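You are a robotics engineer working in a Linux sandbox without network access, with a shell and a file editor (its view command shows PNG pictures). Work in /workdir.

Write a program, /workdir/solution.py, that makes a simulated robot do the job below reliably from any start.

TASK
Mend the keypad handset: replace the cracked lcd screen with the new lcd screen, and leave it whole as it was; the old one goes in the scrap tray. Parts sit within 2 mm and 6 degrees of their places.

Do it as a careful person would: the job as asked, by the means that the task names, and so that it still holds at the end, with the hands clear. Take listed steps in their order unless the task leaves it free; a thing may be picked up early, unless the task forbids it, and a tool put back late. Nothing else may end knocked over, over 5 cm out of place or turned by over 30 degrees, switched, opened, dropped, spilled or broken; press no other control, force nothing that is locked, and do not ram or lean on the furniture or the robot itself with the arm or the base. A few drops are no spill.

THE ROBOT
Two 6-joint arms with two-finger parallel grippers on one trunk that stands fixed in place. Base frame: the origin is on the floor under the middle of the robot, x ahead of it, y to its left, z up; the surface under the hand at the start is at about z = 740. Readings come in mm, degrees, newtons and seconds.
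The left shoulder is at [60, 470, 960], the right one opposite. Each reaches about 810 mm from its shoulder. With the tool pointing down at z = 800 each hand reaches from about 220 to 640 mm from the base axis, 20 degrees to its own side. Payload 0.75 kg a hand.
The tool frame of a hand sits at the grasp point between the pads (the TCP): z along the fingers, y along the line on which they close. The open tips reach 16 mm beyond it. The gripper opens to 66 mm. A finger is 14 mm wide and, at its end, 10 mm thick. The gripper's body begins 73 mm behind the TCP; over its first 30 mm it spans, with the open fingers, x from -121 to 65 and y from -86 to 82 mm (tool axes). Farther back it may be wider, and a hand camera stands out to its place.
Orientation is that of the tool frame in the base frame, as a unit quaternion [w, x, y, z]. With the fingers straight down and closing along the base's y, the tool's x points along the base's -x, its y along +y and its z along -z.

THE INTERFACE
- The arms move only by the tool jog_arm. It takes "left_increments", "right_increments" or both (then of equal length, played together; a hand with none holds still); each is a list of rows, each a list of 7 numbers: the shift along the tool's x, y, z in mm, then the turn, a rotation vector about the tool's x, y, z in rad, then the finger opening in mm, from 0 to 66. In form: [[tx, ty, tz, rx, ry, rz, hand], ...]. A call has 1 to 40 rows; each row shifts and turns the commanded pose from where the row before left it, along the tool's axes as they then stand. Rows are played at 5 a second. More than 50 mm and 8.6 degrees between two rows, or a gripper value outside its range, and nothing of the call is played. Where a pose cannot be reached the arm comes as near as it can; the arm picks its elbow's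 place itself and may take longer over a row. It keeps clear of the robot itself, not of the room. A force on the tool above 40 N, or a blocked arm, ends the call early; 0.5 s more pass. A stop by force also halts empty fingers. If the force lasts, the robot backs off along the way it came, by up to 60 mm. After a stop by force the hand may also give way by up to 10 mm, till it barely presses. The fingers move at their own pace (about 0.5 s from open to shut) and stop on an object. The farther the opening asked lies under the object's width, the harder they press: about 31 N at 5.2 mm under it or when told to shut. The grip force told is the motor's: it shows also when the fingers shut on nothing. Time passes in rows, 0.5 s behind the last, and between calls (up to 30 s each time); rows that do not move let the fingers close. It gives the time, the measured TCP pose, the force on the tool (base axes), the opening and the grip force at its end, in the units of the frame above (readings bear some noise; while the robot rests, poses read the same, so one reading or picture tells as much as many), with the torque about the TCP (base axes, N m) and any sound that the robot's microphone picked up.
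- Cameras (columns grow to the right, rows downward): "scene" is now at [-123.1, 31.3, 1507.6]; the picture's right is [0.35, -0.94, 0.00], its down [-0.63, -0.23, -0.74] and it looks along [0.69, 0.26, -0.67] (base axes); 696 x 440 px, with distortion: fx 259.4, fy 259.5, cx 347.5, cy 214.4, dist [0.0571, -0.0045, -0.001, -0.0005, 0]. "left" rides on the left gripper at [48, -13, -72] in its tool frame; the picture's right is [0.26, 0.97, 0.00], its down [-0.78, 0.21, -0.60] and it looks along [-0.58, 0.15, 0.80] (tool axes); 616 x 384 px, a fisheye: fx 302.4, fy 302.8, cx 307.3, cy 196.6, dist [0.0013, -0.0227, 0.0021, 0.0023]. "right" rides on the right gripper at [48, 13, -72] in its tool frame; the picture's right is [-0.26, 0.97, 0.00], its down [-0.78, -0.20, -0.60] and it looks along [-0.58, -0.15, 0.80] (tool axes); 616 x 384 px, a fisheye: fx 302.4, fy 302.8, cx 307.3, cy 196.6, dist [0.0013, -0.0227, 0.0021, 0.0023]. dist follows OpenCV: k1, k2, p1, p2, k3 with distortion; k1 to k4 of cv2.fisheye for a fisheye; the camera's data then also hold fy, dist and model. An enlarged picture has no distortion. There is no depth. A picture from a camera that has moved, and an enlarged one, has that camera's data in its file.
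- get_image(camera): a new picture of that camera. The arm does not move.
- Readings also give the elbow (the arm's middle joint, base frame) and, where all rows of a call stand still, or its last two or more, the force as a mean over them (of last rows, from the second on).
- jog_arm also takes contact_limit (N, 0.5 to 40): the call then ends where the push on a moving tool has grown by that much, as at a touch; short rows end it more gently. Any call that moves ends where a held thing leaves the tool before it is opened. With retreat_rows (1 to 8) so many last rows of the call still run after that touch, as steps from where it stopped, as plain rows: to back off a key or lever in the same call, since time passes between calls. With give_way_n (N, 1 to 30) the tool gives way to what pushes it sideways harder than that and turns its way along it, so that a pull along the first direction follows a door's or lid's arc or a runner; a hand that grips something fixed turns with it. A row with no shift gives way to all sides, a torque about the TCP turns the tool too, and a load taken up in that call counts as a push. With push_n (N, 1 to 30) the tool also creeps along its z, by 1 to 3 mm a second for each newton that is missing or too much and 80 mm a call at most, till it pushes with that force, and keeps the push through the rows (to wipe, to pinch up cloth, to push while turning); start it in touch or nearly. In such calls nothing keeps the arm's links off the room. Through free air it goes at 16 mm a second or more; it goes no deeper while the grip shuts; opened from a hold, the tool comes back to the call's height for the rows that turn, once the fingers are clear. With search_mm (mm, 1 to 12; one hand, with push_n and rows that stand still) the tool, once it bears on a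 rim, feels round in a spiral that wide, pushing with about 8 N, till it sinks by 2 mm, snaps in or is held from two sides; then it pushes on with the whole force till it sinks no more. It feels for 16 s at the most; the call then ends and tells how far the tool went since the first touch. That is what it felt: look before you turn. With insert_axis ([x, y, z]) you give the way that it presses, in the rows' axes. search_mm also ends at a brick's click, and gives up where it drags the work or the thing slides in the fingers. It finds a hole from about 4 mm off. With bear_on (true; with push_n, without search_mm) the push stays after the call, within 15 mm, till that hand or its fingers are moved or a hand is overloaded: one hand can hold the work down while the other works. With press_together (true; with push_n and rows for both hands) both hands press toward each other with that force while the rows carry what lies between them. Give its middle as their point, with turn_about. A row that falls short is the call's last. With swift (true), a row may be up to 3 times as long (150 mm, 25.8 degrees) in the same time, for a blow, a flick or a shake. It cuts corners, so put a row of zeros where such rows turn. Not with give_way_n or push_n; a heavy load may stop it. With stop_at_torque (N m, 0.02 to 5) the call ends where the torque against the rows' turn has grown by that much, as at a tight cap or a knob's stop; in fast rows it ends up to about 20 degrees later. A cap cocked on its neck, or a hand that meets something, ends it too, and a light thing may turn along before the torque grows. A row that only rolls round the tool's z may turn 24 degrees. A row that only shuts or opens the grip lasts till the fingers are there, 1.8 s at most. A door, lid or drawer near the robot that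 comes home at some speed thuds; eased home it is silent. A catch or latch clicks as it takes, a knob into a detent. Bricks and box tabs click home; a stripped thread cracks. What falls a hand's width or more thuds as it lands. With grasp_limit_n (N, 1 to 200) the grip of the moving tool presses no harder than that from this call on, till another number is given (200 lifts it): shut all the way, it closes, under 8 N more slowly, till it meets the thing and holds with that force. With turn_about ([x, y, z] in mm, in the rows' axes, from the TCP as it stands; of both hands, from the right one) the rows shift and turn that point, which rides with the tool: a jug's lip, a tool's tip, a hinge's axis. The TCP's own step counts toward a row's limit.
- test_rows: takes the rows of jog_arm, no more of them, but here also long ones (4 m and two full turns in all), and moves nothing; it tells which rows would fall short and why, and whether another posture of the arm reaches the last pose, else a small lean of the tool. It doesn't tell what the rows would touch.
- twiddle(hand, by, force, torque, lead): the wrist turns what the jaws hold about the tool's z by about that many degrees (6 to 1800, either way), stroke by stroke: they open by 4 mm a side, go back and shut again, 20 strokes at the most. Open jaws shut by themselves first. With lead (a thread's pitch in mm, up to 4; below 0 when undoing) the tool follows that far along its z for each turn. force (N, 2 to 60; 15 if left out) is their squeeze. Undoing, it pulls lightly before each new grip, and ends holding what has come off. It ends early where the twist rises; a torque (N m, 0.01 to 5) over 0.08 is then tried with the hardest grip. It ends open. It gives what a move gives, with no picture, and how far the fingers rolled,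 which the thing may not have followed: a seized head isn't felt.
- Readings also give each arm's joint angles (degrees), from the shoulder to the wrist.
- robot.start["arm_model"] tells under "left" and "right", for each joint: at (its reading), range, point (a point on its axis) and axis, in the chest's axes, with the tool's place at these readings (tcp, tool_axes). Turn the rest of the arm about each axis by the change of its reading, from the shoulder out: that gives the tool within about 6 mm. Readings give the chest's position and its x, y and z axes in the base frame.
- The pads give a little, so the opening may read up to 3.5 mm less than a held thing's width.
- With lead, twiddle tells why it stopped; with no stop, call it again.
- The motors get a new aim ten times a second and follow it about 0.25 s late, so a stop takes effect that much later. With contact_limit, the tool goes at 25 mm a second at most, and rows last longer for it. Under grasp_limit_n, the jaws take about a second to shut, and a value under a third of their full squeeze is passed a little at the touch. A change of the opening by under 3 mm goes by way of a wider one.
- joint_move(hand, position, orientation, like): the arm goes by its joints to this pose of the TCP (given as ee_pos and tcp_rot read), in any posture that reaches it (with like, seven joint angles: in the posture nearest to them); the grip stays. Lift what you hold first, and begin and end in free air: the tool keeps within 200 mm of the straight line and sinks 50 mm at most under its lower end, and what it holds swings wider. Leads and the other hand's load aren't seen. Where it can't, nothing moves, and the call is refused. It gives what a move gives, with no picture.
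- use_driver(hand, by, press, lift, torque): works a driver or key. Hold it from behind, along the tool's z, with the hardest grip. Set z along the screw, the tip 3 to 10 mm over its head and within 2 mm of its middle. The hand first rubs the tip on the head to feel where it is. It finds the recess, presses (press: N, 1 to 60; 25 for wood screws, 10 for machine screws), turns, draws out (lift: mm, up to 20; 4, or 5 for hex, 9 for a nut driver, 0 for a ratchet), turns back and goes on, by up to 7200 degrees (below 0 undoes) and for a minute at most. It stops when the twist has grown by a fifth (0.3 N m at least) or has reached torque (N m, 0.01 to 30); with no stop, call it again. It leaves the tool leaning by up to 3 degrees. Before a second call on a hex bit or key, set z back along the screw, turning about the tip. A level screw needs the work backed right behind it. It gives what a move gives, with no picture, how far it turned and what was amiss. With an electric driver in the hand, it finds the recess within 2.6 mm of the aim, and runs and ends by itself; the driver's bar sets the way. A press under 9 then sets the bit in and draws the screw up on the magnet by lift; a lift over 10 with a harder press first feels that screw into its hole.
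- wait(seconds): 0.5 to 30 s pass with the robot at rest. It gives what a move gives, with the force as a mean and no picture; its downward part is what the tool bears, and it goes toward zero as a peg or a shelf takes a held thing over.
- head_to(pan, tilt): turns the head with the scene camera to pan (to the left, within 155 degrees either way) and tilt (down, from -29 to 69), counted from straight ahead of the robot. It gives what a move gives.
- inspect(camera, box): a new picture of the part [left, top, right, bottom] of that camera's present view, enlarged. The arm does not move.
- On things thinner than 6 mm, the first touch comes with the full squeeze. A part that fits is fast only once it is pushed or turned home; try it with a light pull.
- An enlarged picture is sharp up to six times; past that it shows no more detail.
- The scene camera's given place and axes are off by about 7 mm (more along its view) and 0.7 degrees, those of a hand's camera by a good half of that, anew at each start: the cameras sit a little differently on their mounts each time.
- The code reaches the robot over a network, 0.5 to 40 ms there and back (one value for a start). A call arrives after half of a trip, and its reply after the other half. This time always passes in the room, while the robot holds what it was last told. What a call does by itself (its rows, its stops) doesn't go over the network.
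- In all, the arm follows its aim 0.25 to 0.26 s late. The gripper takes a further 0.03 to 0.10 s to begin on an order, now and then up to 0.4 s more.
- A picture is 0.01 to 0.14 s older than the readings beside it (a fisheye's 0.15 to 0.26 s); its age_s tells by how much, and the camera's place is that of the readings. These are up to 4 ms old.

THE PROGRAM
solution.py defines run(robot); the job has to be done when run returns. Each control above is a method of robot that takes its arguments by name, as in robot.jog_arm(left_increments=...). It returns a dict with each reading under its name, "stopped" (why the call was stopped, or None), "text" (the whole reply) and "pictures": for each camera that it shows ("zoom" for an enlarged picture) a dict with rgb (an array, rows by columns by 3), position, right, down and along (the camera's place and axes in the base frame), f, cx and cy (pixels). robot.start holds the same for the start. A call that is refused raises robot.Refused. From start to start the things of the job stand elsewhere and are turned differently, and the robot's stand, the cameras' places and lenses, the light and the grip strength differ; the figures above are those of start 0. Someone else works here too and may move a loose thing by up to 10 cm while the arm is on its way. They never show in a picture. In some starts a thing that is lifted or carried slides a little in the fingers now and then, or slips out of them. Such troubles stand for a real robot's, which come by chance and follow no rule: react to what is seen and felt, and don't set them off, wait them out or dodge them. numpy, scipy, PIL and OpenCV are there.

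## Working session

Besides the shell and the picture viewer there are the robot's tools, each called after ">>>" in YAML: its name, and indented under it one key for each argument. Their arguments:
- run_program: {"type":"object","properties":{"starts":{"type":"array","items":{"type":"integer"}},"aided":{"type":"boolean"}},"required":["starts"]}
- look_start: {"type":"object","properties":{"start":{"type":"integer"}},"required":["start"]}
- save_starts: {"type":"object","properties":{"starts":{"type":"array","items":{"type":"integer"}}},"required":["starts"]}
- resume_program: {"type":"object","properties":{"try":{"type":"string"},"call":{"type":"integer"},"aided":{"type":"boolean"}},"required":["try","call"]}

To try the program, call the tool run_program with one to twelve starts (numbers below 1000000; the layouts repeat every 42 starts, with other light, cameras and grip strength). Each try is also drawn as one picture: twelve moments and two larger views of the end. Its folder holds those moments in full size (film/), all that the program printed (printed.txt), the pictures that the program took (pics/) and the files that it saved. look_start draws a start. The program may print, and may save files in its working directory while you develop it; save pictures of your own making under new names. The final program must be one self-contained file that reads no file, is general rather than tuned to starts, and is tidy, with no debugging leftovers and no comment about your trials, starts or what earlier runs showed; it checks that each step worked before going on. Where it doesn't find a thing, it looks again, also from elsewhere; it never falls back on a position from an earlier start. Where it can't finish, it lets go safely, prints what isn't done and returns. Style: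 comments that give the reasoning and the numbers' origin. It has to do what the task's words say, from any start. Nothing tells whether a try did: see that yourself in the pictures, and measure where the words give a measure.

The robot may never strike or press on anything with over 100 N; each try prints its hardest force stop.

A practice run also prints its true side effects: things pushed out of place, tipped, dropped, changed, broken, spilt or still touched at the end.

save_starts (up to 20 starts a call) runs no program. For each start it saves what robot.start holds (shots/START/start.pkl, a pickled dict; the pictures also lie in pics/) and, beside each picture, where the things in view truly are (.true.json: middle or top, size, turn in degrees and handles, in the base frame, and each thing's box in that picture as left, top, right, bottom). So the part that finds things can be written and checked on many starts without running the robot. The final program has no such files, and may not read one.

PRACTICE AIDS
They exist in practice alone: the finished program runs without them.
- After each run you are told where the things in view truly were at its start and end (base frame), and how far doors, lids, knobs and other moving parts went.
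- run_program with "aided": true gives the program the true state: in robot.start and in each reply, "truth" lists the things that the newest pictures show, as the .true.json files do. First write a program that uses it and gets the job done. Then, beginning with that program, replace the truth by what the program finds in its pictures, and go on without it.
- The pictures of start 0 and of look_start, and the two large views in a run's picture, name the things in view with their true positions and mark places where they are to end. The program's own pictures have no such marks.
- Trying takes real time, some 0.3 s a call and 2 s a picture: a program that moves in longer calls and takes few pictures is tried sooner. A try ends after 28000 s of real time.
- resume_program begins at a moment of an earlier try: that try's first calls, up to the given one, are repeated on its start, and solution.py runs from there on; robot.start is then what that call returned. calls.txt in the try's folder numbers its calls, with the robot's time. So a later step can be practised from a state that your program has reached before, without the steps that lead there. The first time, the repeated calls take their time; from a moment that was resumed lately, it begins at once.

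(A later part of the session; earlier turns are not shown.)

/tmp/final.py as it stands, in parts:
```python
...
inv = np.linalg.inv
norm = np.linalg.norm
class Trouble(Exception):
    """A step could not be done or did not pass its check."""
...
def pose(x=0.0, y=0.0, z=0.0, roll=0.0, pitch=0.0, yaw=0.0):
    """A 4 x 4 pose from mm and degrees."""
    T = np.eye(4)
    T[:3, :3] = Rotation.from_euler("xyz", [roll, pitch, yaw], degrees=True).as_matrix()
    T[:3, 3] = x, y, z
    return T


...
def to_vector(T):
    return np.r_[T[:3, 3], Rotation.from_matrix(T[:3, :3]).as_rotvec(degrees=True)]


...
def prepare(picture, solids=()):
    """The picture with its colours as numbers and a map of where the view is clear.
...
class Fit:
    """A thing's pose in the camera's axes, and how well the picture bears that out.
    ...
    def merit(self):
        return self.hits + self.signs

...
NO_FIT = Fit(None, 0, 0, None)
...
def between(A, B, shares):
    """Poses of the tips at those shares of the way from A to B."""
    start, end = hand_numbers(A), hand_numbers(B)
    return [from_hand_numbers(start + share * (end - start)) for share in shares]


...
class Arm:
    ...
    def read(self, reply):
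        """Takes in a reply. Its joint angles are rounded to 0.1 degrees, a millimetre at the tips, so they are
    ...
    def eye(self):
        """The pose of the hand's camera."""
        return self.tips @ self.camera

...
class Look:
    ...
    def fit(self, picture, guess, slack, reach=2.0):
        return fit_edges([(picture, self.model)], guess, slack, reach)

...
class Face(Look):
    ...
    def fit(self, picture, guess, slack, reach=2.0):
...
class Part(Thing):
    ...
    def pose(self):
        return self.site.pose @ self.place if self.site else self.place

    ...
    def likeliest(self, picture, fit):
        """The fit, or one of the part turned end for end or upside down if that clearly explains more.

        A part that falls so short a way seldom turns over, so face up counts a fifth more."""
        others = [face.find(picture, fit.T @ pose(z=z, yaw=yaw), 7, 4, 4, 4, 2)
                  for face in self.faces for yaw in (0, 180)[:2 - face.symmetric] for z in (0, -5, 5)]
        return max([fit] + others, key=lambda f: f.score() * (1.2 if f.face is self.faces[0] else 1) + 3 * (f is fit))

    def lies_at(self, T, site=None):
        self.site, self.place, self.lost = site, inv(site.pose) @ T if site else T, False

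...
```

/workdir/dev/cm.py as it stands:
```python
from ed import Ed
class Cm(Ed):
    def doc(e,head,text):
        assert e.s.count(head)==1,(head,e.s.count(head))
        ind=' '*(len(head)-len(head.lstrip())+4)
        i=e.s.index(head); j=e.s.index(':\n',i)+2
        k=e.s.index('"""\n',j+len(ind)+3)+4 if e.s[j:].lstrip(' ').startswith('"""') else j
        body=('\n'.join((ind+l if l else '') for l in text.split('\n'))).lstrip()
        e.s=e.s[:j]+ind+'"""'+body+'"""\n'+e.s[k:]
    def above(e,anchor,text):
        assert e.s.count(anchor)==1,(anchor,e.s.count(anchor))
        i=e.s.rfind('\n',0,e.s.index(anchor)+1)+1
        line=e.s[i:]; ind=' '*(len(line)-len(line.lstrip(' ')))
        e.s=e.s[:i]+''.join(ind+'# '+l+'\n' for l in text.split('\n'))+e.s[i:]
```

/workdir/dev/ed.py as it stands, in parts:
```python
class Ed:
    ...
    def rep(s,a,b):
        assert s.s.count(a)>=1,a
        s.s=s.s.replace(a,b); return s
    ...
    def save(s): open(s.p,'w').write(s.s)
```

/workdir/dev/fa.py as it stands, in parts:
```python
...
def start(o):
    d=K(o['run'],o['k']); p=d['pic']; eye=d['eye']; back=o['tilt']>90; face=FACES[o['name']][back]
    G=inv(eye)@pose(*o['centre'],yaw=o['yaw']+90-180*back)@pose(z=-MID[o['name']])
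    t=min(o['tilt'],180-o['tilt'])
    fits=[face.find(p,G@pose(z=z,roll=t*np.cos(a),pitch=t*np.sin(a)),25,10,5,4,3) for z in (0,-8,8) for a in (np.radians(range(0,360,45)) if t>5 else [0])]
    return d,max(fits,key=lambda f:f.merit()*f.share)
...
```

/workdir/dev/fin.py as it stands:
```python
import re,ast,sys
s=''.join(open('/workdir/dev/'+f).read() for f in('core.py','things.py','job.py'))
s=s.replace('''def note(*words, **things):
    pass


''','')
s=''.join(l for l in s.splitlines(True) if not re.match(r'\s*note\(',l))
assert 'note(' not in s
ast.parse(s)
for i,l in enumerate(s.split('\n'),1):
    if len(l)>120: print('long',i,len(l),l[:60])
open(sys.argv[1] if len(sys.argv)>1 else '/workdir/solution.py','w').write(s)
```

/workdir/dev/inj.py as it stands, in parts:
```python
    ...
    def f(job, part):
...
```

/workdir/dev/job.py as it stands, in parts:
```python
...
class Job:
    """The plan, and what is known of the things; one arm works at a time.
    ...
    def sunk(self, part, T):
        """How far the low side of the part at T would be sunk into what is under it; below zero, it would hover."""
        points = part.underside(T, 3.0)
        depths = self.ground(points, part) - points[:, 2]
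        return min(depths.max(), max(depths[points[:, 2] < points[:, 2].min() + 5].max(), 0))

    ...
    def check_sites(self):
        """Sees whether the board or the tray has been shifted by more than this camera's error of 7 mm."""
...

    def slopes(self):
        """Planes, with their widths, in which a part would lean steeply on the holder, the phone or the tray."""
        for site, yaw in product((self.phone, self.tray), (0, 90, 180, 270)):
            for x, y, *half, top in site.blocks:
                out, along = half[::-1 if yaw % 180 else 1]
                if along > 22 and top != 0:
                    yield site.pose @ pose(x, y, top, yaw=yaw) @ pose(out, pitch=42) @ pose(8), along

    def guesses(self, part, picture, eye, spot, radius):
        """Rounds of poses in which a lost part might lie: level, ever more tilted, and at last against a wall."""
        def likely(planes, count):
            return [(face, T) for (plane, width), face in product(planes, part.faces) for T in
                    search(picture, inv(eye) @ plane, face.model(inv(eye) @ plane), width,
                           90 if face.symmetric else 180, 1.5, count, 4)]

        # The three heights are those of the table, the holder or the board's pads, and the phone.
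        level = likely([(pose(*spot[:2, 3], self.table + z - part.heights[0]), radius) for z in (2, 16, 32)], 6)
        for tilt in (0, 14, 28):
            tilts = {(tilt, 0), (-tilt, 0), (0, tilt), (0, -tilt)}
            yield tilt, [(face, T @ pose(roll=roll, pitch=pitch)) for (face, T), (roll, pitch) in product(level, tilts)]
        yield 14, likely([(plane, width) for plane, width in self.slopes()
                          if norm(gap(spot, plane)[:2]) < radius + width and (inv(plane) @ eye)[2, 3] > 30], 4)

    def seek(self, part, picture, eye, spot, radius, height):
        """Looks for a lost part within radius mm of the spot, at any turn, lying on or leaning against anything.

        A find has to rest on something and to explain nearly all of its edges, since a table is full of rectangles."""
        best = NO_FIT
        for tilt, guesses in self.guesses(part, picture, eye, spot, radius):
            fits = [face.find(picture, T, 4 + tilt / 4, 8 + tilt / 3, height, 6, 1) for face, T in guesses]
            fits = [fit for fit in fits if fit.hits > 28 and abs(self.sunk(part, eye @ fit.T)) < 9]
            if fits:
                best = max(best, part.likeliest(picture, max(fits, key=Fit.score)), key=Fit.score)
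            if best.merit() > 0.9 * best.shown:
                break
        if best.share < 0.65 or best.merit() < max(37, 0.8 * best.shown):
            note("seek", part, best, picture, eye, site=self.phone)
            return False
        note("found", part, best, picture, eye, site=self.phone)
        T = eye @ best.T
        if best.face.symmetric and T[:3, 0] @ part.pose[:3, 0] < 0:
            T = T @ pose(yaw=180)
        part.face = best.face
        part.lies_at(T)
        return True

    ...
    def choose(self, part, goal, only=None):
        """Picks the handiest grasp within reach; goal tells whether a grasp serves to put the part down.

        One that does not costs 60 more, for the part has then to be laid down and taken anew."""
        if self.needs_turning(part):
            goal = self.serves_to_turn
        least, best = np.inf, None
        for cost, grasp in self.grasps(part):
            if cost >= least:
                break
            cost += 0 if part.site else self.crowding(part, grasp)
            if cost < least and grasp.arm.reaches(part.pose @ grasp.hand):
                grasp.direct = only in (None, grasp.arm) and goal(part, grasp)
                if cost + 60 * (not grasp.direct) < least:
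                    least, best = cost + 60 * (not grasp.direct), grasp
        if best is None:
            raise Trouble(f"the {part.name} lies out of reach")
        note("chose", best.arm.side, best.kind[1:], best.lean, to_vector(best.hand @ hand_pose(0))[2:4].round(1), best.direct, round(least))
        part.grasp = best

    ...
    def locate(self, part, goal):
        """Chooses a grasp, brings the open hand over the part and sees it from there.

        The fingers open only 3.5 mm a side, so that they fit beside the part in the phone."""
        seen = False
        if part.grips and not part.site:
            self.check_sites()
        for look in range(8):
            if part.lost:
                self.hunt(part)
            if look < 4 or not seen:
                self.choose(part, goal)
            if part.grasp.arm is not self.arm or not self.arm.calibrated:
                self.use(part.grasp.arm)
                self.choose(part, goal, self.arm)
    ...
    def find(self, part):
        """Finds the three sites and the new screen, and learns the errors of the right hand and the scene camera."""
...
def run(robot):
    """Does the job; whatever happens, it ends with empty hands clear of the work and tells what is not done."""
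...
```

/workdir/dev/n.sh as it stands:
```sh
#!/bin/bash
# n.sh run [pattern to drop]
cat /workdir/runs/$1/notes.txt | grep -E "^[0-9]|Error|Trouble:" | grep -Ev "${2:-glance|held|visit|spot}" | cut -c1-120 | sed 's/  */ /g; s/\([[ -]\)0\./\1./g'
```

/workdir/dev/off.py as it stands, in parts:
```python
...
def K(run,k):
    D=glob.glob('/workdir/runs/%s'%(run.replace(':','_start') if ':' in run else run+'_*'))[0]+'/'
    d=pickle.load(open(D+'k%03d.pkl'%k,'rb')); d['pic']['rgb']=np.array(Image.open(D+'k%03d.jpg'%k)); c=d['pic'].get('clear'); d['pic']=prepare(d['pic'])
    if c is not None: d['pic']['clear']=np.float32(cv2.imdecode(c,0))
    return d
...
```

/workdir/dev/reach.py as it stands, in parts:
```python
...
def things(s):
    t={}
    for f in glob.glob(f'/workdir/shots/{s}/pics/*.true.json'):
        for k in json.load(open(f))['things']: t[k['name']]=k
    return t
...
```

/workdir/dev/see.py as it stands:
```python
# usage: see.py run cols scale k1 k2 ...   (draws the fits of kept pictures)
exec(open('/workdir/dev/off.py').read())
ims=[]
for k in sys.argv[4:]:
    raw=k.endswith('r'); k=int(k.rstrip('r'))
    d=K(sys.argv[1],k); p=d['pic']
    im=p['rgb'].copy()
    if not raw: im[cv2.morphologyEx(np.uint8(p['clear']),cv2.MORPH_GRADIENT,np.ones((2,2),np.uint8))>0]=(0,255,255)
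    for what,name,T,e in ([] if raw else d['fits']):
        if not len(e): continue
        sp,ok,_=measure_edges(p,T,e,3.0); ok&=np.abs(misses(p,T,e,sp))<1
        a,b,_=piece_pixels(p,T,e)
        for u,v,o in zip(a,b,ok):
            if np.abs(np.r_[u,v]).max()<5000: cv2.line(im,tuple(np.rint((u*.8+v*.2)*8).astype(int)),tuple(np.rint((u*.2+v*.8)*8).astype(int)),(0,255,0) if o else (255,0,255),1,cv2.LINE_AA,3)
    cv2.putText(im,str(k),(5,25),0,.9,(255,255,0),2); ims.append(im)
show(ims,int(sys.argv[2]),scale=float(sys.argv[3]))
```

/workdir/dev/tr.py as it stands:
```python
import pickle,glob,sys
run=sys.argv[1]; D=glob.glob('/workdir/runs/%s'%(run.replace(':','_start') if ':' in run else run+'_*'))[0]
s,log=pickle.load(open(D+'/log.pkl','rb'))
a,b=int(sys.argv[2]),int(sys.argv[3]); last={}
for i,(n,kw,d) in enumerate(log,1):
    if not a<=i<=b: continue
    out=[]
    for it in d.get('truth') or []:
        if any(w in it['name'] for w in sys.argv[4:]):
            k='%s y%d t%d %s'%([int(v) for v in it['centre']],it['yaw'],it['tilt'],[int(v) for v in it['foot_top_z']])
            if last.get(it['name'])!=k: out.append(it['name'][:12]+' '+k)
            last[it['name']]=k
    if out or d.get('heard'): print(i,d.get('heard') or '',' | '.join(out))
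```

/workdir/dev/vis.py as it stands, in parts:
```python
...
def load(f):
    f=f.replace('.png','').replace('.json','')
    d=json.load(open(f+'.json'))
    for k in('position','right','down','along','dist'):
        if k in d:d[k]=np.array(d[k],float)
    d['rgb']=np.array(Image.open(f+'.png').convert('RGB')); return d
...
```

>>> run_program:
  starts: [210,212,215,218,222,226]
  aided: true

```text
start 210: the program ran to its end; ended at 532 s after 280 calls; force stops 0; side effects: none; picture: runs/052_start210/film.png
truly, at the start (base frame, mm): new lcd screen middle [358.0, -122.0, 755.0], turned -104.0 degrees; keypad middle [387.0, 0.0, 774.0], turned -90.0 degrees; phone front middle [415.0, 0.0, 772.0], turned -90.0 degrees; cracked lcd screen middle [439.0, 0.0, 772.0], turned -90.0 degrees; scrap top [416.0, 205.0, 744.0], turned -59.0 degrees; scrap tray middle [416.0, 205.0, 751.0], turned -59.0 degrees; phone holder middle [415.0, 0.0, 753.0], turned -90.0 degrees; spare screen board middle [394.0, -159.0, 750.0], turned -104.0 degrees; keypad phone leaflet middle [668.0, 77.0, 873.0], turned -74.0 degrees
truly, at the end (base frame, mm): new lcd screen middle [439.0, 0.0, 772.0], turned -90.0 degrees; keypad phone middle [415.0, 0.0, 767.0], turned -90.0 degrees; keypad middle [387.0, 0.0, 774.0], turned -90.0 degrees; screen bezel middle [439.0, 0.0, 773.0], turned -90.0 degrees; phone front middle [415.0, 0.0, 772.0], turned -90.0 degrees; cracked lcd screen middle [415.0, 203.0, 746.0], turned -126.0 degrees; scrap top [416.0, 205.0, 744.0], turned -60.0 degrees; replacement screen middle [355.0, -483.0, 754.0], turned -90.0 degrees; scrap tray middle [416.0, 205.0, 751.0], turned -60.0 degrees; spare screen board middle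 [394.0, -159.0, 750.0], turned -104.0 degrees; purple phone middle [355.0, -575.0, 757.0], turned -90.0 degrees; pressure plate middle [515.0, -483.0, 757.0], turned -90.0 degrees; phone board middle [435.0, -575.0, 746.0], turned -90.0 degrees; folded blue t-shirt middle [455.0, 596.0, 769.0], turned -89.0 degrees; folded blue t-shirt middle [461.0, 588.0, 749.0], turned -91.0 degrees; foam pad middle [515.0, -575.0, 755.0], turned -90.0 degrees
Trying again, because the right arm was stopped: stopped in row 8 (right hand): the held thing left the tool; the commanded pose is now the measured one.
Done: the new screen is in, bezel and front are latched, and the cracked screen lies in the tray.
calls 280 downs 3 stirs 2 lands 26 ['193 right arm was stopped: stopped in row 8 (right hand): the held thi'] injected 0

start 212: the program ran to its end; ended at 519 s after 309 calls; force stops 0; side effects: none; picture: runs/052_start212/film.png
truly, at the start (base frame, mm): new lcd screen middle [298.0, -186.0, 755.0], turned -107.0 degrees; keypad phone middle [365.0, -50.0, 767.0], turned -90.0 degrees; keypad middle [337.0, -50.0, 774.0], turned -90.0 degrees; screen bezel middle [389.0, -50.0, 773.0], turned -90.0 degrees; phone front middle [365.0, -50.0, 772.0], turned -90.0 degrees; cracked lcd screen middle [389.0, -50.0, 772.0], turned -90.0 degrees; scrap top [403.0, 137.0, 744.0], turned -127.0 degrees; scrap tray middle [403.0, 137.0, 751.0], turned -127.0 degrees; phone holder middle [365.0, -50.0, 753.0], turned -90.0 degrees; spare screen board middle [332.0, -225.0, 750.0], turned -107.0 degrees; folded blue t-shirt middle [405.0, 546.0, 769.0], turned -89.0 degrees; folded blue t-shirt middle [411.0, 538.0, 749.0], turned -91.0 degrees
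truly, at the end (base frame, mm): new lcd screen middle [389.0, -51.0, 772.0], turned -90.0 degrees; keypad phone middle [365.0, -50.0, 767.0], turned -90.0 degrees; keypad middle [337.0, -50.0, 774.0], turned -90.0 degrees; screen bezel middle [389.0, -50.0, 773.0], turned -90.0 degrees; phone front middle [365.0, -50.0, 772.0], turned -90.0 degrees; cracked lcd screen middle [397.0, 139.0, 746.0], turned -142.0 degrees; scrap top [403.0, 137.0, 744.0], turned -127.0 degrees; spare screen board middle [332.0, -225.0, 750.0], turned -107.0 degrees; replacement screen middle [305.0, -533.0, 754.0], turned -90.0 degrees; folded blue t-shirt middle [405.0, 546.0, 769.0], turned -89.0 degrees; folded blue t-shirt middle [411.0, 538.0, 749.0], turned -91.0 degrees; scrap tray middle [403.0, 137.0, 751.0], turned -127.0 degrees; pressure plate middle [465.0, -533.0, 757.0], turned -90.0 degrees; phone holder middle [365.0, -50.0, 753.0], turned -90.0 degrees; purple phone middle [305.0, -625.0, 757.0], turned -90.0 degrees; phone board middle [385.0, -625.0, 746.0], turned -90.0 degrees
Trying again, because the left arm was stopped: stopped in row 17 (left hand): the held thing left the tool; the commanded pose is now the measured one.
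Trying again, because the new screen is not fast in its seat.
Done: the new screen is in, bezel and front are latched, and the cracked screen lies in the tray.
calls 309 downs 6 stirs 7 lands 22 ['111 left arm was stopped: stopped in row 17 (left hand): the held thin', '156 new screen is not fast in its seat'] injected 0

start 215: the program ran to its end; ended at 779 s after 410 calls; force stops 0; side effects: none; picture: runs/052_start215/film.png
truly, at the start (base frame, mm): new lcd screen middle [374.0, -130.0, 755.0], turned -70.0 degrees; keypad middle [337.0, 50.0, 774.0], turned -90.0 degrees; phone front middle [365.0, 50.0, 772.0], turned -90.0 degrees; cracked lcd screen middle [389.0, 50.0, 772.0], turned -90.0 degrees; scrap top [365.0, 198.0, 744.0], turned -130.0 degrees; scrap tray middle [365.0, 198.0, 751.0], turned -130.0 degrees; phone holder middle [365.0, 50.0, 753.0], turned -90.0 degrees; spare screen board middle [425.0, -141.0, 750.0], turned -70.0 degrees; keypad phone leaflet middle [676.0, 100.0, 873.0], turned -85.0 degrees
truly, at the end (base frame, mm): new lcd screen middle [389.0, 51.0, 772.0], turned -90.0 degrees; keypad phone middle [365.0, 50.0, 767.0], turned -90.0 degrees; keypad middle [337.0, 50.0, 774.0], turned -90.0 degrees; screen bezel middle [389.0, 50.0, 773.0], turned -90.0 degrees; phone front middle [365.0, 50.0, 772.0], turned -89.0 degrees; cracked lcd screen middle [367.0, 198.0, 746.0], turned -128.0 degrees; scrap top [365.0, 198.0, 744.0], turned -130.0 degrees; replacement screen middle [305.0, -433.0, 754.0], turned -90.0 degrees; scrap tray middle [365.0, 198.0, 751.0], turned -130.0 degrees; pressure plate middle [465.0, -433.0, 757.0], turned -90.0 degrees; purple phone middle [305.0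, -525.0, 757.0], turned -90.0 degrees; phone board middle [385.0, -525.0, 746.0], turned -90.0 degrees; spare screen board middle [425.0, -141.0, 750.0], turned -70.0 degrees; foam pad middle [465.0, -525.0, 755.0], turned -90.0 degrees; bed pad middle [305.0, -617.0, 755.0], turned -90.0 degrees; phone holder middle [365.0, 50.0, 753.0], turned -90.0 degrees
Trying again, because the fingers did not get hold of the bezel.
Trying again, because the left arm was stopped: stopped in row 7 (left hand): the held thing left the tool; the commanded pose is now the measured one.
Trying again, because the bezel has slid in the fingers.
Trying again, because the bezel is not fast in its seat.
Trying again, because the right arm was stopped: stopped in row 14 (right hand): the held thing left the tool; the commanded pose is now the measured one.
Done: the new screen is in, bezel and front are latched, and the cracked screen lies in the tray.
calls 410 downs 4 stirs 4 lands 28 ['79 fingers did not get hold of the bezel', '141 left arm was stopped: stopped in row 7 (left hand): the held thing', '251 bezel has slid in the fingers', '288 bezel is not fast in its seat', '356 right arm was stopped: stopped in row 14 (right hand): the held th'] injected 0

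start 218: the program ran to its end; ended at 644 s after 346 calls; force stops 0; side effects: none; picture: runs/052_start218/film.png
truly, at the start (base frame, mm): new lcd screen middle [472.0, -186.0, 755.0], turned -84.0 degrees; keypad phone middle [465.0, -50.0, 767.0], turned -90.0 degrees; keypad middle [437.0, -50.0, 774.0], turned -90.0 degrees; screen bezel middle [489.0, -50.0, 773.0], turned -90.0 degrees; phone front middle [465.0, -50.0, 772.0], turned -90.0 degrees; cracked lcd screen middle [489.0, -50.0, 772.0], turned -90.0 degrees; scrap top [480.0, 140.0, 744.0], turned -66.0 degrees; spare screen board middle [519.0, -209.0, 750.0], turned -84.0 degrees; phone holder middle [465.0, -50.0, 753.0], turned -90.0 degrees; scrap tray middle [480.0, 140.0, 751.0], turned -66.0 degrees; keypad phone leaflet middle [768.0, -130.0, 873.0], turned -91.0 degrees; replacement screen middle [405.0, -533.0, 754.0], turned -90.0 degrees; pressure plate middle [565.0, -533.0, 757.0], turned -90.0 degrees
truly, at the end (base frame, mm): new lcd screen middle [489.0, -50.0, 772.0], turned -90.0 degrees; keypad phone middle [465.0, -50.0, 767.0], turned -90.0 degrees; keypad middle [437.0, -50.0, 774.0], turned -90.0 degrees; screen bezel middle [489.0, -50.0, 773.0], turned -90.0 degrees; phone front middle [465.0, -50.0, 772.0], turned -90.0 degrees; cracked lcd screen middle [485.0, 132.0, 746.0], turned -44.0 degrees; scrap top [480.0, 140.0, 744.0], turned -66.0 degrees; replacement screen middle [405.0, -533.0, 754.0], turned -90.0 degrees; spare screen board middle [520.0, -208.0, 750.0], turned -84.0 degrees; scrap tray middle [480.0, 140.0, 751.0], turned -66.0 degrees; folded blue t-shirt middle [505.0, 546.0, 769.0], turned -89.0 degrees;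 folded blue t-shirt middle [511.0, 538.0, 749.0], turned -91.0 degrees; purple phone middle [405.0, -625.0, 757.0], turned -90.0 degrees; phone holder middle [465.0, -50.0, 753.0], turned -90.0 degrees; pressure plate middle [565.0, -533.0, 757.0], turned -90.0 degrees; phone board middle [485.0, -625.0, 746.0], turned -90.0 degrees
Trying again, because the fingers did not get hold of the cracked screen.
Trying again, because the fingers do not get down beside the new screen.
Trying again, because the fingers do not get down beside the new screen.
Done: the new screen is in, bezel and front are latched, and the cracked screen lies in the tray.
calls 346 downs 3 stirs 2 lands 34 ['132 fingers did not get hold of the cracked screen', '190 fingers do not get down beside the new screen', '209 fingers do not get down beside the new screen'] injected 0

start 222: the program ran to its end; ended at 515 s after 299 calls; force stops 0; side effects: none; picture: runs/052_start222/film.png
truly, at the start (base frame, mm): new lcd screen middle [362.0, -279.0, 755.0], turned -73.0 degrees; keypad phone middle [415.0, -100.0, 767.0], turned -90.0 degrees; keypad middle [387.0, -100.0, 774.0], turned -90.0 degrees; screen bezel middle [439.0, -100.0, 773.0], turned -90.0 degrees; phone front middle [415.0, -100.0, 772.0], turned -90.0 degrees; cracked lcd screen middle [439.0, -100.0, 772.0], turned -90.0 degrees; scrap top [435.0, 81.0, 744.0], turned -65.0 degrees; spare screen board middle [412.0, -293.0, 750.0], turned -73.0 degrees; pressure plate middle [515.0, -583.0, 757.0], turned -90.0 degrees; replacement screen middle [355.0, -583.0, 754.0], turned -90.0 degrees; phone holder middle [415.0, -100.0, 753.0], turned -90.0 degrees; scrap tray middle [435.0, 81.0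, 751.0], turned -65.0 degrees; foam pad middle [515.0, -675.0, 755.0], turned -90.0 degrees; phone board middle [435.0, -675.0, 746.0], turned -90.0 degrees; purple phone middle [355.0, -675.0, 757.0], turned -90.0 degrees; keypad phone leaflet middle [710.0, -25.0, 873.0], turned -104.0 degrees
truly, at the end (base frame, mm): new lcd screen middle [439.0, -100.0, 772.0], turned -90.0 degrees; keypad phone middle [415.0, -100.0, 767.0], turned -90.0 degrees; keypad middle [387.0, -100.0, 774.0], turned -90.0 degrees; screen bezel middle [439.0, -100.0, 773.0], turned -90.0 degrees; phone front middle [415.0, -100.0, 772.0], turned -90.0 degrees; cracked lcd screen middle [432.0, 79.0, 746.0], turned -31.0 degrees; scrap top [435.0, 81.0, 744.0], turned -65.0 degrees; spare screen board middle [412.0, -293.0, 750.0], turned -73.0 degrees; folded blue t-shirt middle [455.0, 496.0, 769.0], turned -89.0 degrees; folded blue t-shirt middle [461.0, 488.0, 749.0], turned -91.0 degrees; replacement screen middle [355.0, -583.0, 754.0], turned -90.0 degrees; phone holder middle [415.0, -100.0, 753.0], turned -90.0 degrees; scrap tray middle [435.0, 81.0, 751.0], turned -65.0 degrees; pressure plate middle [515.0, -583.0, 757.0], turned -90.0 degrees; purple phone middle [355.0, -675.0, 757.0], turned -90.0 degrees; phone board middle [435.0, -675.0, 746.0], turned -90.0 degrees
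Trying again, because the bezel has come loose under the front.
Done: the new screen is in, bezel and front are latched, and the cracked screen lies in the tray.
calls 299 downs 5 stirs 9 lands 21 ['226 bezel has come loose under the front'] injected 0

start 226: the program ran to its end; ended at 411 s after 182 calls; force stops 0; side effects: none; picture: runs/052_start226/film.png
truly, at the start (base frame, mm): new lcd screen middle [320.0, -89.0, 755.0], turned -106.0 degrees; keypad middle [387.0, 50.0, 774.0], turned -90.0 degrees; phone front middle [415.0, 50.0, 772.0], turned -90.0 degrees; cracked lcd screen middle [439.0, 50.0, 772.0], turned -90.0 degrees; scrap top [375.0, 229.0, 744.0], turned -85.0 degrees; spare screen board middle [354.0, -128.0, 750.0], turned -106.0 degrees; scrap tray middle [375.0, 229.0, 751.0], turned -85.0 degrees; phone holder middle [415.0, 50.0, 753.0], turned -90.0 degrees; replacement screen middle [355.0, -433.0, 754.0], turned -90.0 degrees
truly, at the end (base frame, mm): new lcd screen middle [327.0, -84.0, 755.0], turned -106.0 degrees; keypad phone middle [415.0, 50.0, 767.0], turned -90.0 degrees; keypad middle [387.0, 50.0, 774.0], turned -90.0 degrees; screen bezel middle [324.0, -185.0, 758.0], turned -10.0 degrees; phone front middle [355.0, -159.0, 757.0], turned -107.0 degrees; cracked lcd screen middle [439.0, 50.0, 772.0], turned -90.0 degrees; scrap top [375.0, 229.0, 744.0], turned -85.0 degrees; replacement screen middle [355.0, -433.0, 754.0], turned -90.0 degrees; scrap tray middle [375.0, 229.0, 751.0], turned -85.0 degrees; purple phone middle [355.0, -525.0, 757.0], turned -90.0 degrees; spare screen board middle [361.0, -123.0, 750.0], turned -106.0 degrees; pressure plate middle [515.0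, -433.0, 757.0], turned -90.0 degrees; phone board middle [435.0, -525.0, 746.0], turned -90.0 degrees; foam pad middle [515.0, -525.0, 755.0], turned -90.0 degrees; bed pad middle [355.0, -617.0, 755.0], turned -90.0 degrees; phone holder middle [415.0, 50.0, 753.0], turned -90.0 degrees
Trying again, because the right arm was stopped: stopped in row 6 (right hand): the held thing left the tool; the commanded pose is now the measured one.
Trying again, because the bezel lies out of reach.
Trying again, because the bezel lies out of reach.
Trying again, because the bezel lies out of reach.
Trying again, because the bezel lies out of reach.
Trying again, because the bezel lies out of reach.
Trying again, because the bezel lies out of reach.
Trying again, because the bezel lies out of reach.
Trying again, because the bezel lies out of reach.
Trying again, because the bezel lies out of reach.
Trying again, because the bezel lies out of reach.
Trying again, because the bezel lies out of reach.
Trying again, because the bezel lies out of reach.
Trying again, because the bezel lies out of reach.
Stopped, because the bezel lies out of reach.
Not done: park the bezel.
Not done: scrap the cracked screen.
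Not done: seat the new screen.
Not done: seat the bezel.
Not done: seat the front.
calls 182 downs 0 stirs 0 lands 8 ['88 right arm was stopped: stopped in row 6 (right hand): the held thin', '135 bezel lies out of reach', '138 bezel lies out of reach', '141 bezel lies out of reach', '146 bezel lies out of reach'] injected 0
```

```bash
cd /workdir; dev/n.sh 052_start226 "glance|held|land" | awk '$1>=60 && $1<=150'; python3 dev/tr.py 052:226 60 140 bezel front board
```

```text
60 set down [.51 .10 .62 .15 -.06 -.39]
64 k15 lying front 51/51+17 [-62.57 -212.10 -14.11 .77 -.34 -15.38]
64 parked [.95 -.01 -.99 .82 -.10 -.64]
64 ===== park bezel
64 INJECT board
64 chose right (0, 0) 34 [4.00 .00] True 30
67 k16 site phone holder 64/71+134 [418.61 51.99 772.68 .50 -.22 -.93]
67 chose right (0, 0) 34 [4.00 .00] True 22
73 beside [.66 .19 1.52]
75 beside [-.21 .96 1.08]
77 beside [-.50 -.80 -.87]
79 beside [-.37 -.77 .14]
81 beside [-.82 .10 .30]
82 k23 lying bezel 63/67+18 [22.57 .06 -.18 .19 -.00 -.03]
83 >> heard: pop
84 gripped [.81 .53 1.99 .21 .07 .12] 40.3
88 ===== park bezel
94 k24 seek bezel(BACK) 57/85+1 [-14.39 -94.72 -12.78 -.16 .16 -33.00]
99 k25 found bezel(BACK) 77/95+9 [-16.69 -93.41 -14.27 -1.46 1.01 -32.94]
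99 chose right (0, 10) -26 [6.10 .00] True 40
101 k26 lying bezel(BACK) 85/85+4 [-7.11 -100.91 -37.50 -2.26 .76 -32.06]
101 chose right (0, -10) -20 [6.60 .00] False 148
104 k27 lying bezel(BACK) 70/95+7 [-5.52 -99.04 -35.95 -1.49 1.08 -32.18]
108 k28 lying bezel(BACK) 70/95+6 [-5.38 -99.17 -36.05 -1.62 1.16 -32.17]
108 beside [.48 .60 -.28]
110 gripped [-.55 -.37 -.76 -.26 -.05 .05] 39.1
112 set aside [-98.56 -233.56 -29.00 -.00 .00 -90.00]
120 set down [2.29 5.93 9.89 1.31 -1.10 .09]
123 chose right (0, 10) -26 [6.10 .00] True 40
125 k30 lying bezel(BACK) 47/85+-1 [-97.00 -232.43 -28.77 -16.21 -14.23 -96.50]
128 k31 seek bezel(BACK) 63/95+1 [-91.20 -242.30 -21.02 27.02 -.61 -10.16]
133 k32 seek bezel(BACK) 41/74+-2 [-76.47 -205.40 -32.70 8.45 -6.80 -11.44]
135 k33 found bezel 55/55+22 [56.72 -1.35 .95 -6.06 49.08 -12.84]
135 TROUBLE the bezel lies out of reach
135 ===== park bezel
138 TROUBLE the bezel lies out of reach
138 ===== park bezel
141 TROUBLE the bezel lies out of reach
141 ===== park bezel
146 TROUBLE the bezel lies out of reach
146 ===== park bezel
149 TROUBLE the bezel lies out of reach
149 ===== park bezel
60  phone front [347, -163, 759] y-106 t1 [754, 764] | spare screen [354, -128, 750] y-106 t0 [740, 760] | phone board [435, -525, 746] y-90 t0 [740, 753]
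61  phone front [347, -163, 757] y-107 t0 [753, 761]
67  screen bezel [439, 50, 773] y-90 t0 [770, 775]
83 pop screen bezel [439, 50, 774] y-90 t1 [771, 777]
84  screen bezel [439, 50, 774] y-90 t1 [771, 776]
85  screen bezel [438, 50, 778] y-89 t1 [775, 781]
86  screen bezel [438, 48, 787] y-89 t2 [783, 790]
87  screen bezel [439, 49, 802] y-90 t1 [800, 805]
88  screen bezel [412, -44, 742] y57 t180 [740, 745]
110  screen bezel [411, -44, 743] y57 t180 [740, 745]
111  screen bezel [410, -45, 750] y57 t180 [748, 753]
112  screen bezel [411, -44, 762] y57 t180 [760, 765]
113  screen bezel [410, -45, 802] y57 t180 [800, 805]
114  screen bezel [321, -175, 807] y-2 t178 [803, 810]
115  screen bezel [316, -182, 777] y-2 t179 [774, 780]
117  screen bezel [320, -181, 776] y-2 t179 [773, 779]
118  screen bezel [322, -182, 763] y-3 t179 [760, 766] | phone front [347, -163, 757] y-107 t1 [752, 762]
119  screen bezel [320, -183, 763] y-2 t179 [761, 766] | phone front [347, -163, 757] y-106 t1 [752, 762]
120  screen bezel [323, -177, 758] y-3 t162 [747, 770] | phone front [350, -161, 759] y-108 t18 [747, 772] | spare screen [357, -126, 750] y-106 t0 [740, 760]
121  screen bezel [326, -176, 757] y-3 t157 [743, 770] | phone front [355, -159, 760] y-107 t23 [746, 774] | spare screen [361, -124, 750] y-106 t0 [740, 760]
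122  screen bezel [324, -185, 758] y-10 t145 [740, 776] | phone front [355, -159, 757] y-107 t0 [753, 761] | spare screen [361, -123, 750] y-106 t0 [740, 760]
```

View /workdir/runs/052_start226/film.png

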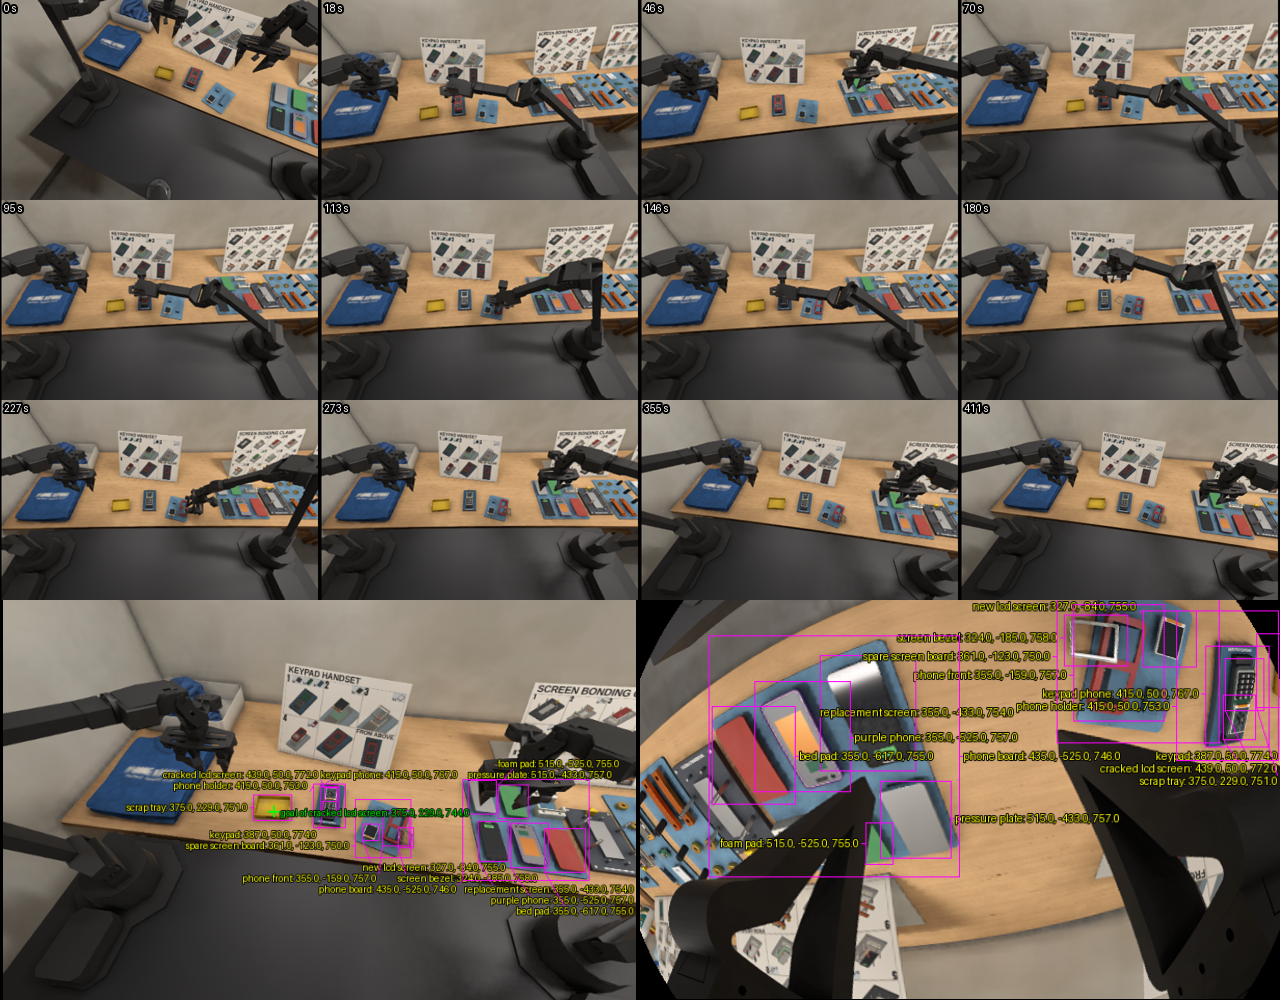

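```bash
cd /workdir; python3 dev/see.py 052:226 2 0.7 30 31 32 33; cat dev/sk.py; cat dev/off.py
```

```text
# seek on kept pictures
import time
exec(open('/workdir/dev/off.py').read()); exec(open('/workdir/dev/things.py').read()); exec(open('/workdir/dev/job.py').read())
ds=pickle.load(open('/workdir/dev/ds.pkl','rb'))
class R:
    def __init__(s,run):
        D=glob.glob('/workdir/runs/%s'%run.replace(':','_start'))[0]; s.start=pickle.load(open(D+'/log.pkl','rb'))[0]
        s.start['pictures']=pickle.load(open(glob.glob('/workdir/shots/*/start.pkl')[0],'rb'))['pictures']
L=[]
def note(*w,**k): L.append(w)
sel=[o for o in ds if o['what'] in('seek','found') and eval(sys.argv[1])]
for o in sel:
    job=Job(R(o['run'])); d=K(o['run'],o['k']); p=d['pic']; eye=d['eye']
    job.phone.pose=pose(*o['phone'][:2],770); tr=next(t for t in job.robot.start['truth'] if t['name']=='scrap tray'); job.tray.pose=pose(*tr['centre'][:2],744,yaw=tr['yaw']+90); job.sunk=lambda part,T: np.clip(740-part.underside(T)[:,2].min(),-40,99)*(0.2 if 740<part.underside(T)[:,2].min() else .8)
    part=next(q for q in job.parts if q.name==o['name']); part.lies_at(pose())
    scene=norm(eye[:3,3]-o['centre'])>500
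    ray=eye[:3,:3]@[(p['rgb'].shape[1]/2-p['cx'])/p['f'],(p['rgb'].shape[0]/2-p['cy'])/p['f'],1]; c=eye[:3,3]+ray*(755-eye[2,3])/ray[2]
    uv=pixels(p,apply(inv(eye),o['centre'])); vis=0<uv[0]<p['rgb'].shape[1] and 0<uv[1]<p['rgb'].shape[0] and p['clear'][int(uv[1]),int(uv[0])]>0
    t=time.time(); ok=job.seek(part,p,eye,pose(*c),150 if scene else 90,1 if scene else 5); f=L[-1][2]
    off=norm(part.pose[:2,3]-o['centre'][:2]) if ok else -1
    good=ok and off<25 and part.flipped==(o['tilt']>90) and (part.face.symmetric or abs((yaw_of(part.pose)-o['yaw']-90+180*part.flipped+180)%360-180)<30)
    if not good or '-v' in sys.argv: print('ok ' if good else 'WRONG' if ok else 'miss',o['run'],o['k'],o['name'][:5],'t%d'%o['tilt'],'scene'*int(scene),'vis'*int(vis),'d%d'%norm(c[:2]-o['centre'][:2]),'%d/%d+%d'%(f.hits,f.shown,f.signs),'%.0fs'%(time.time()-t),flush=True)
print(len(sel))
import sys,json,glob,pickle; sys.path.insert(0,'/workdir/dev')
exec(open('/workdir/dev/core.py').read()); exec(open('/workdir/dev/devtools.py').read())
from scipy.optimize import least_squares
def kept(f):
    d=pickle.load(open(f+'.pkl','rb')); d['pic']['rgb']=np.array(Image.open(f+'.png').convert('RGB')); return d
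def ortho(pic,T,x,y,z,s,grid=10):
    X,Y=np.meshgrid(x[1]-(np.arange(int((x[1]-x[0])*s))+.5)/s,y[1]-(np.arange(int((y[1]-y[0])*s))+.5)/s,indexing='ij')
    uv=pixels(pic,apply(T,np.stack([X,Y,0*X+z],-1))).astype(np.float32)
    im=cv2.remap(pic['rgb'],uv[...,0],uv[...,1],cv2.INTER_CUBIC)
    if grid:
        for a in range(int(np.ceil(x[0]/grid))*grid,x[1],grid):
            for b in range(int(np.ceil(y[0]/grid))*grid,y[1],grid):
                cv2.circle(im,(int((y[1]-b)*s),int((x[1]-a)*s)),2 if a==0 or b==0 else 1,(255,0,255),-1)
    return im
def bundle(pics,Ts,modelf,par,free,rngs=(8,4,3)):
    par=dict(par);Ts=list(Ts)
    for rng in rngs:
        eyes=[inv(T)[:3,3] for T in Ts]; D=[]
        for i,(p,T,e) in enumerate(zip(pics,Ts,eyes)):
            M,ok,_=measure_edges(p,T,modelf(par,e,i),rng);D.append((M,ok))
        n=len(free);v=np.zeros(n+6*len(pics))
        def res(i,v):
            q=dict(par);q.update({k:par[k]+x for k,x in zip(free,v)})
            return misses(pics[i],Ts[i]@from_vector(v[n+6*i:n+6*i+6]),modelf(q,eyes[i],i)[D[i][1]],D[i][0][D[i][1]])
        r=[];J=[]
        for i in range(len(pics)):
            r0=res(i,v);Ji=np.zeros((len(r0),len(v)))
            for k in [*range(n),*range(n+6*i,n+6*i+6)]:
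                u=v.copy();u[k]+=1e-4;Ji[:,k]=(res(i,u)-r0)/1e-4
            r.append(r0);J.append(Ji)
        r=np.concatenate(r);J=np.vstack(J)
        for sc in (4,2,1,1,1,1,1):
            s=sc*rng/6;w=s**2/(s**2+(r+J@v)**2)**2
            H=J.T@(w[:,None]*J)+np.diag(np.r_[np.ones(n)*.1,np.ones(len(v)-n)*.05]);v=np.linalg.solve(H,-J.T@(w*r))
        par.update({k:par[k]+x for k,x in zip(free,v)})
        Ts=[T@from_vector(v[n+6*i:n+6*i+6]) for i,T in enumerate(Ts)]
    sd=np.sqrt(np.diag(inv(H)))[:n]*.4
    print('med %.2f'%np.median(np.abs(r+J@v)),' '.join('%s=%.2f(%.2f)'%(k,par[k],s) for k,s in zip(free,sd)))
    return par,Ts
def rectn(x0,x1,y0,y1,z,c,m=1,n=(5,5),sides='rfln'):
    ends={"r":((x0+m,y0,z),(x1-m,y0,z)),"f":((x1,y0+m,z),(x1,y1-m,z)),"l":((x1-m,y1,z),(x0+m,y1,z)),"n":((x0,y1-m,z),(x0,y0+m,z))}
    return np.vstack([line(*ends[s],c,norm(np.subtract(*ends[s]))/n[s in'fn']) for s in sides]+[np.zeros((0,9))])
def show(ims,cols,f='/tmp/m.png',scale=1):
    H=max(i.shape[0] for i in ims);W=max(i.shape[1] for i in ims);m=np.zeros((H*((len(ims)+cols-1)//cols),W*cols,3),np.uint8)
    for k,i in enumerate(ims): m[k//cols*H:k//cols*H+i.shape[0],k%cols*W:k%cols*W+i.shape[1]]=i
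    if scale!=1:m=cv2.resize(m,None,fx=scale,fy=scale,interpolation=cv2.INTER_AREA)
    Image.fromarray(m).save(f)
def K(run,k):
    D=glob.glob('/workdir/runs/%s'%(run.replace(':','_start') if ':' in run else run+'_*'))[0]+'/'
    d=pickle.load(open(D+'k%03d.pkl'%k,'rb')); d['pic']['rgb']=np.array(Image.open(D+'k%03d.jpg'%k)); c=d['pic'].get('clear'); d['pic']=prepare(d['pic'])
    if c is not None: d['pic']['clear']=np.float32(cv2.imdecode(c,0))
    return d
np.set_printoptions(linewidth=200,formatter={'float':lambda x:'%.2f'%x})
```

View /tmp/m.png

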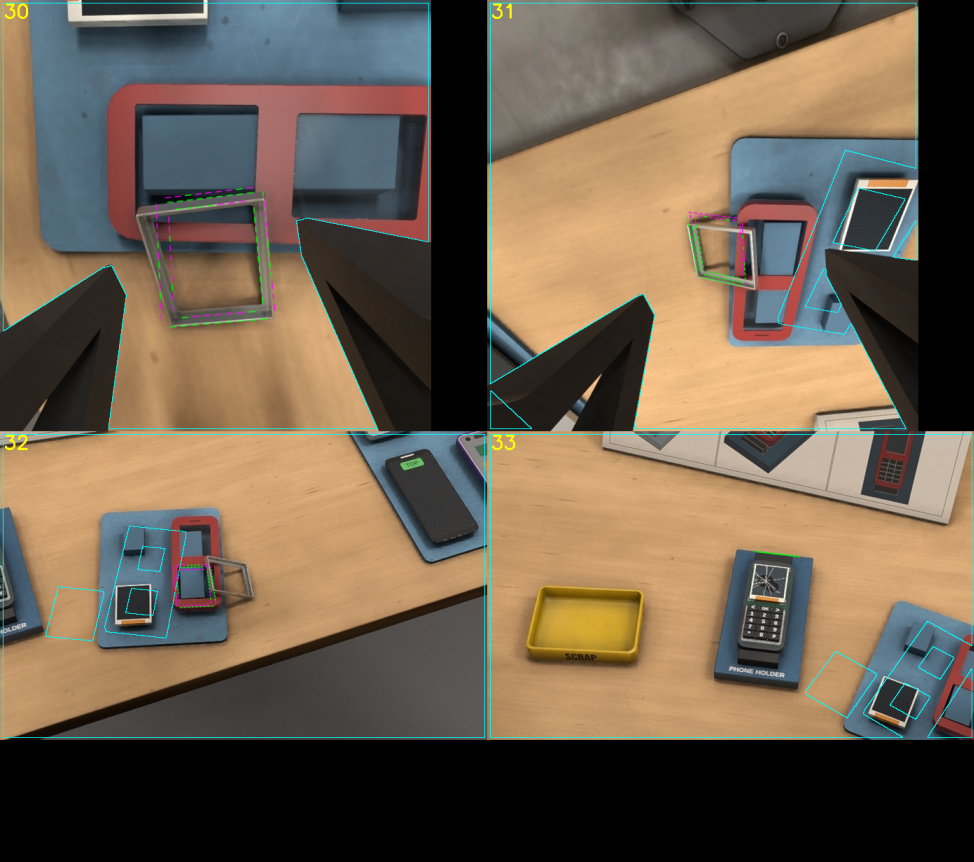

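```bash
cd /workdir/dev
cat > /tmp/c.py <<'EOF'
import sys; sys.path.insert(0,'/workdir/dev')
from cm import Cm
e=Cm('job.py')
e.between('    def slopes(self):','    def guesses(','''    def slopes(self, part):
        """Planes, with their widths, in which the part would lean steeply on the holder, phone, tray or front."""
        for thing, yaw in product({self.phone, self.tray, self.front} - {part}, (0, 90, 180, 270)):
            for x, y, *half, top in thing.blocks:
                out, along = half[::-1 if yaw % 180 else 1]
                if along > 22 and top != 0:
                    yield thing.pose @ pose(x, y, top, yaw=yaw) @ pose(out, pitch=42) @ pose(8), along

''')
e.rep('product({self.phone, self.tray, self.front} - {part}, (0, 90, 180, 270))','product([self.phone, self.tray] + [self.front] * (part is not self.front), (0, 90, 180, 270))')
e.rep('in self.slopes()','in self.slopes(part)')
e.between('    def seek(','        if best.share < 0.65','''    def plausible(self, part, fit, eye):
        """Whether the fitted part rests on something and is not seen edge-on, when any line would pass for it."""
        facing_eye = inv(fit.T)[2, 3] > 0.25 * norm(fit.T[:3, 3])
        return fit.hits > 28 and facing_eye and abs(self.sunk(part, eye @ fit.T)) < 9

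    def seek(self, part, picture, eye, spot, radius, height):
        """Looks for a lost part within radius mm of the spot, at any turn, lying on or leaning against anything.

        A find has to explain nearly all of its edges, since a work table is full of rectangles."""
        best = NO_FIT
        for tilt, guesses in self.guesses(part, picture, eye, spot, radius):
            fits = [face.find(picture, T, 4 + tilt / 4, 8 + tilt / 3, height, 6, 1) for face, T in guesses]
            fits = [fit for fit in fits if self.plausible(part, fit, eye)]
            if fits:
                best = max(best, part.likeliest(picture, max(fits, key=Fit.score)), key=Fit.score)
            if best.merit() > 0.9 * best.shown:
                break
''')
e.rep('''        if best is None:
            raise Trouble(f"the {part.name} lies out of reach")''','''        if best is None:
            part.lost = not part.site
            raise Trouble(f"the {part.name} seems to lie out of reach")''')
e.rep('''        if part.grips and not part.site:
            self.check_sites()''','''        # A falling part or a missed grip may have shoved the board or the tray.
        if part.lost or part.grips and not part.site:
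            self.check_sites()''')
e.save()
EOF
python3 /tmp/c.py; python3 fin.py /tmp/final.py
cat > /tmp/t.py <<'EOF'
import time
exec(open('/workdir/dev/off.py').read()); exec(open('/workdir/dev/things.py').read()); exec(open('/workdir/dev/job.py').read())
class R:
    def __init__(s,run):
        D=glob.glob('/workdir/runs/%s'%run.replace(':','_start'))[0]; s.start=pickle.load(open(D+'/log.pkl','rb'))[0]
        s.start['pictures']=pickle.load(open(glob.glob('/workdir/shots/*/start.pkl')[0],'rb'))['pictures']
L=[]
def note(*w,**k): L.append(w)
for k in (31,32,33):
    job=Job(R('052:226')); d=K('052:226',k); p=prepare(d['pic']); eye=d['eye']
    o=np.array([3.6,2,2.7])
    job.phone.pose=pose(*o+[415,50,770]); job.tray.pose=pose(*o+[375,229,744],yaw=5); job.board.pose=pose(*o+[361,-123,750],yaw=-16)
    job.front.lies_at(pose(*o+[355,-159,755],yaw=-17)); job.new.lies_at(pose(*o+[327,-84,753],yaw=-16)); job.old.lies_at(job.phone.pose@job.old.seat)
    part=job.bezel; part.lies_at(pose())
    t=time.time(); ok=job.seek(part,p,eye,pose(*([320,-180,760] if k<33 else [415,50,770])),150 if k>31 else 80,1 if k>31 else 5); f=L[-1][2]
    print(k,ok,f.hits,f.shown,f.signs,to_vector(eye@f.T),part.flipped,time.time()-t)
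EOF
python3 /tmp/t.py
```

```text
31 True 83 95 7 [329.72 -184.10 751.76 40.34 22.31 -90.88] True 11.951273679733276
32 True 82 95 9 [328.02 -187.38 752.36 35.92 19.93 -94.22] True 10.018651008605957
33 False 55 86 1 [336.18 51.98 775.90 10.84 8.78 90.24] False 12.916928768157959
```

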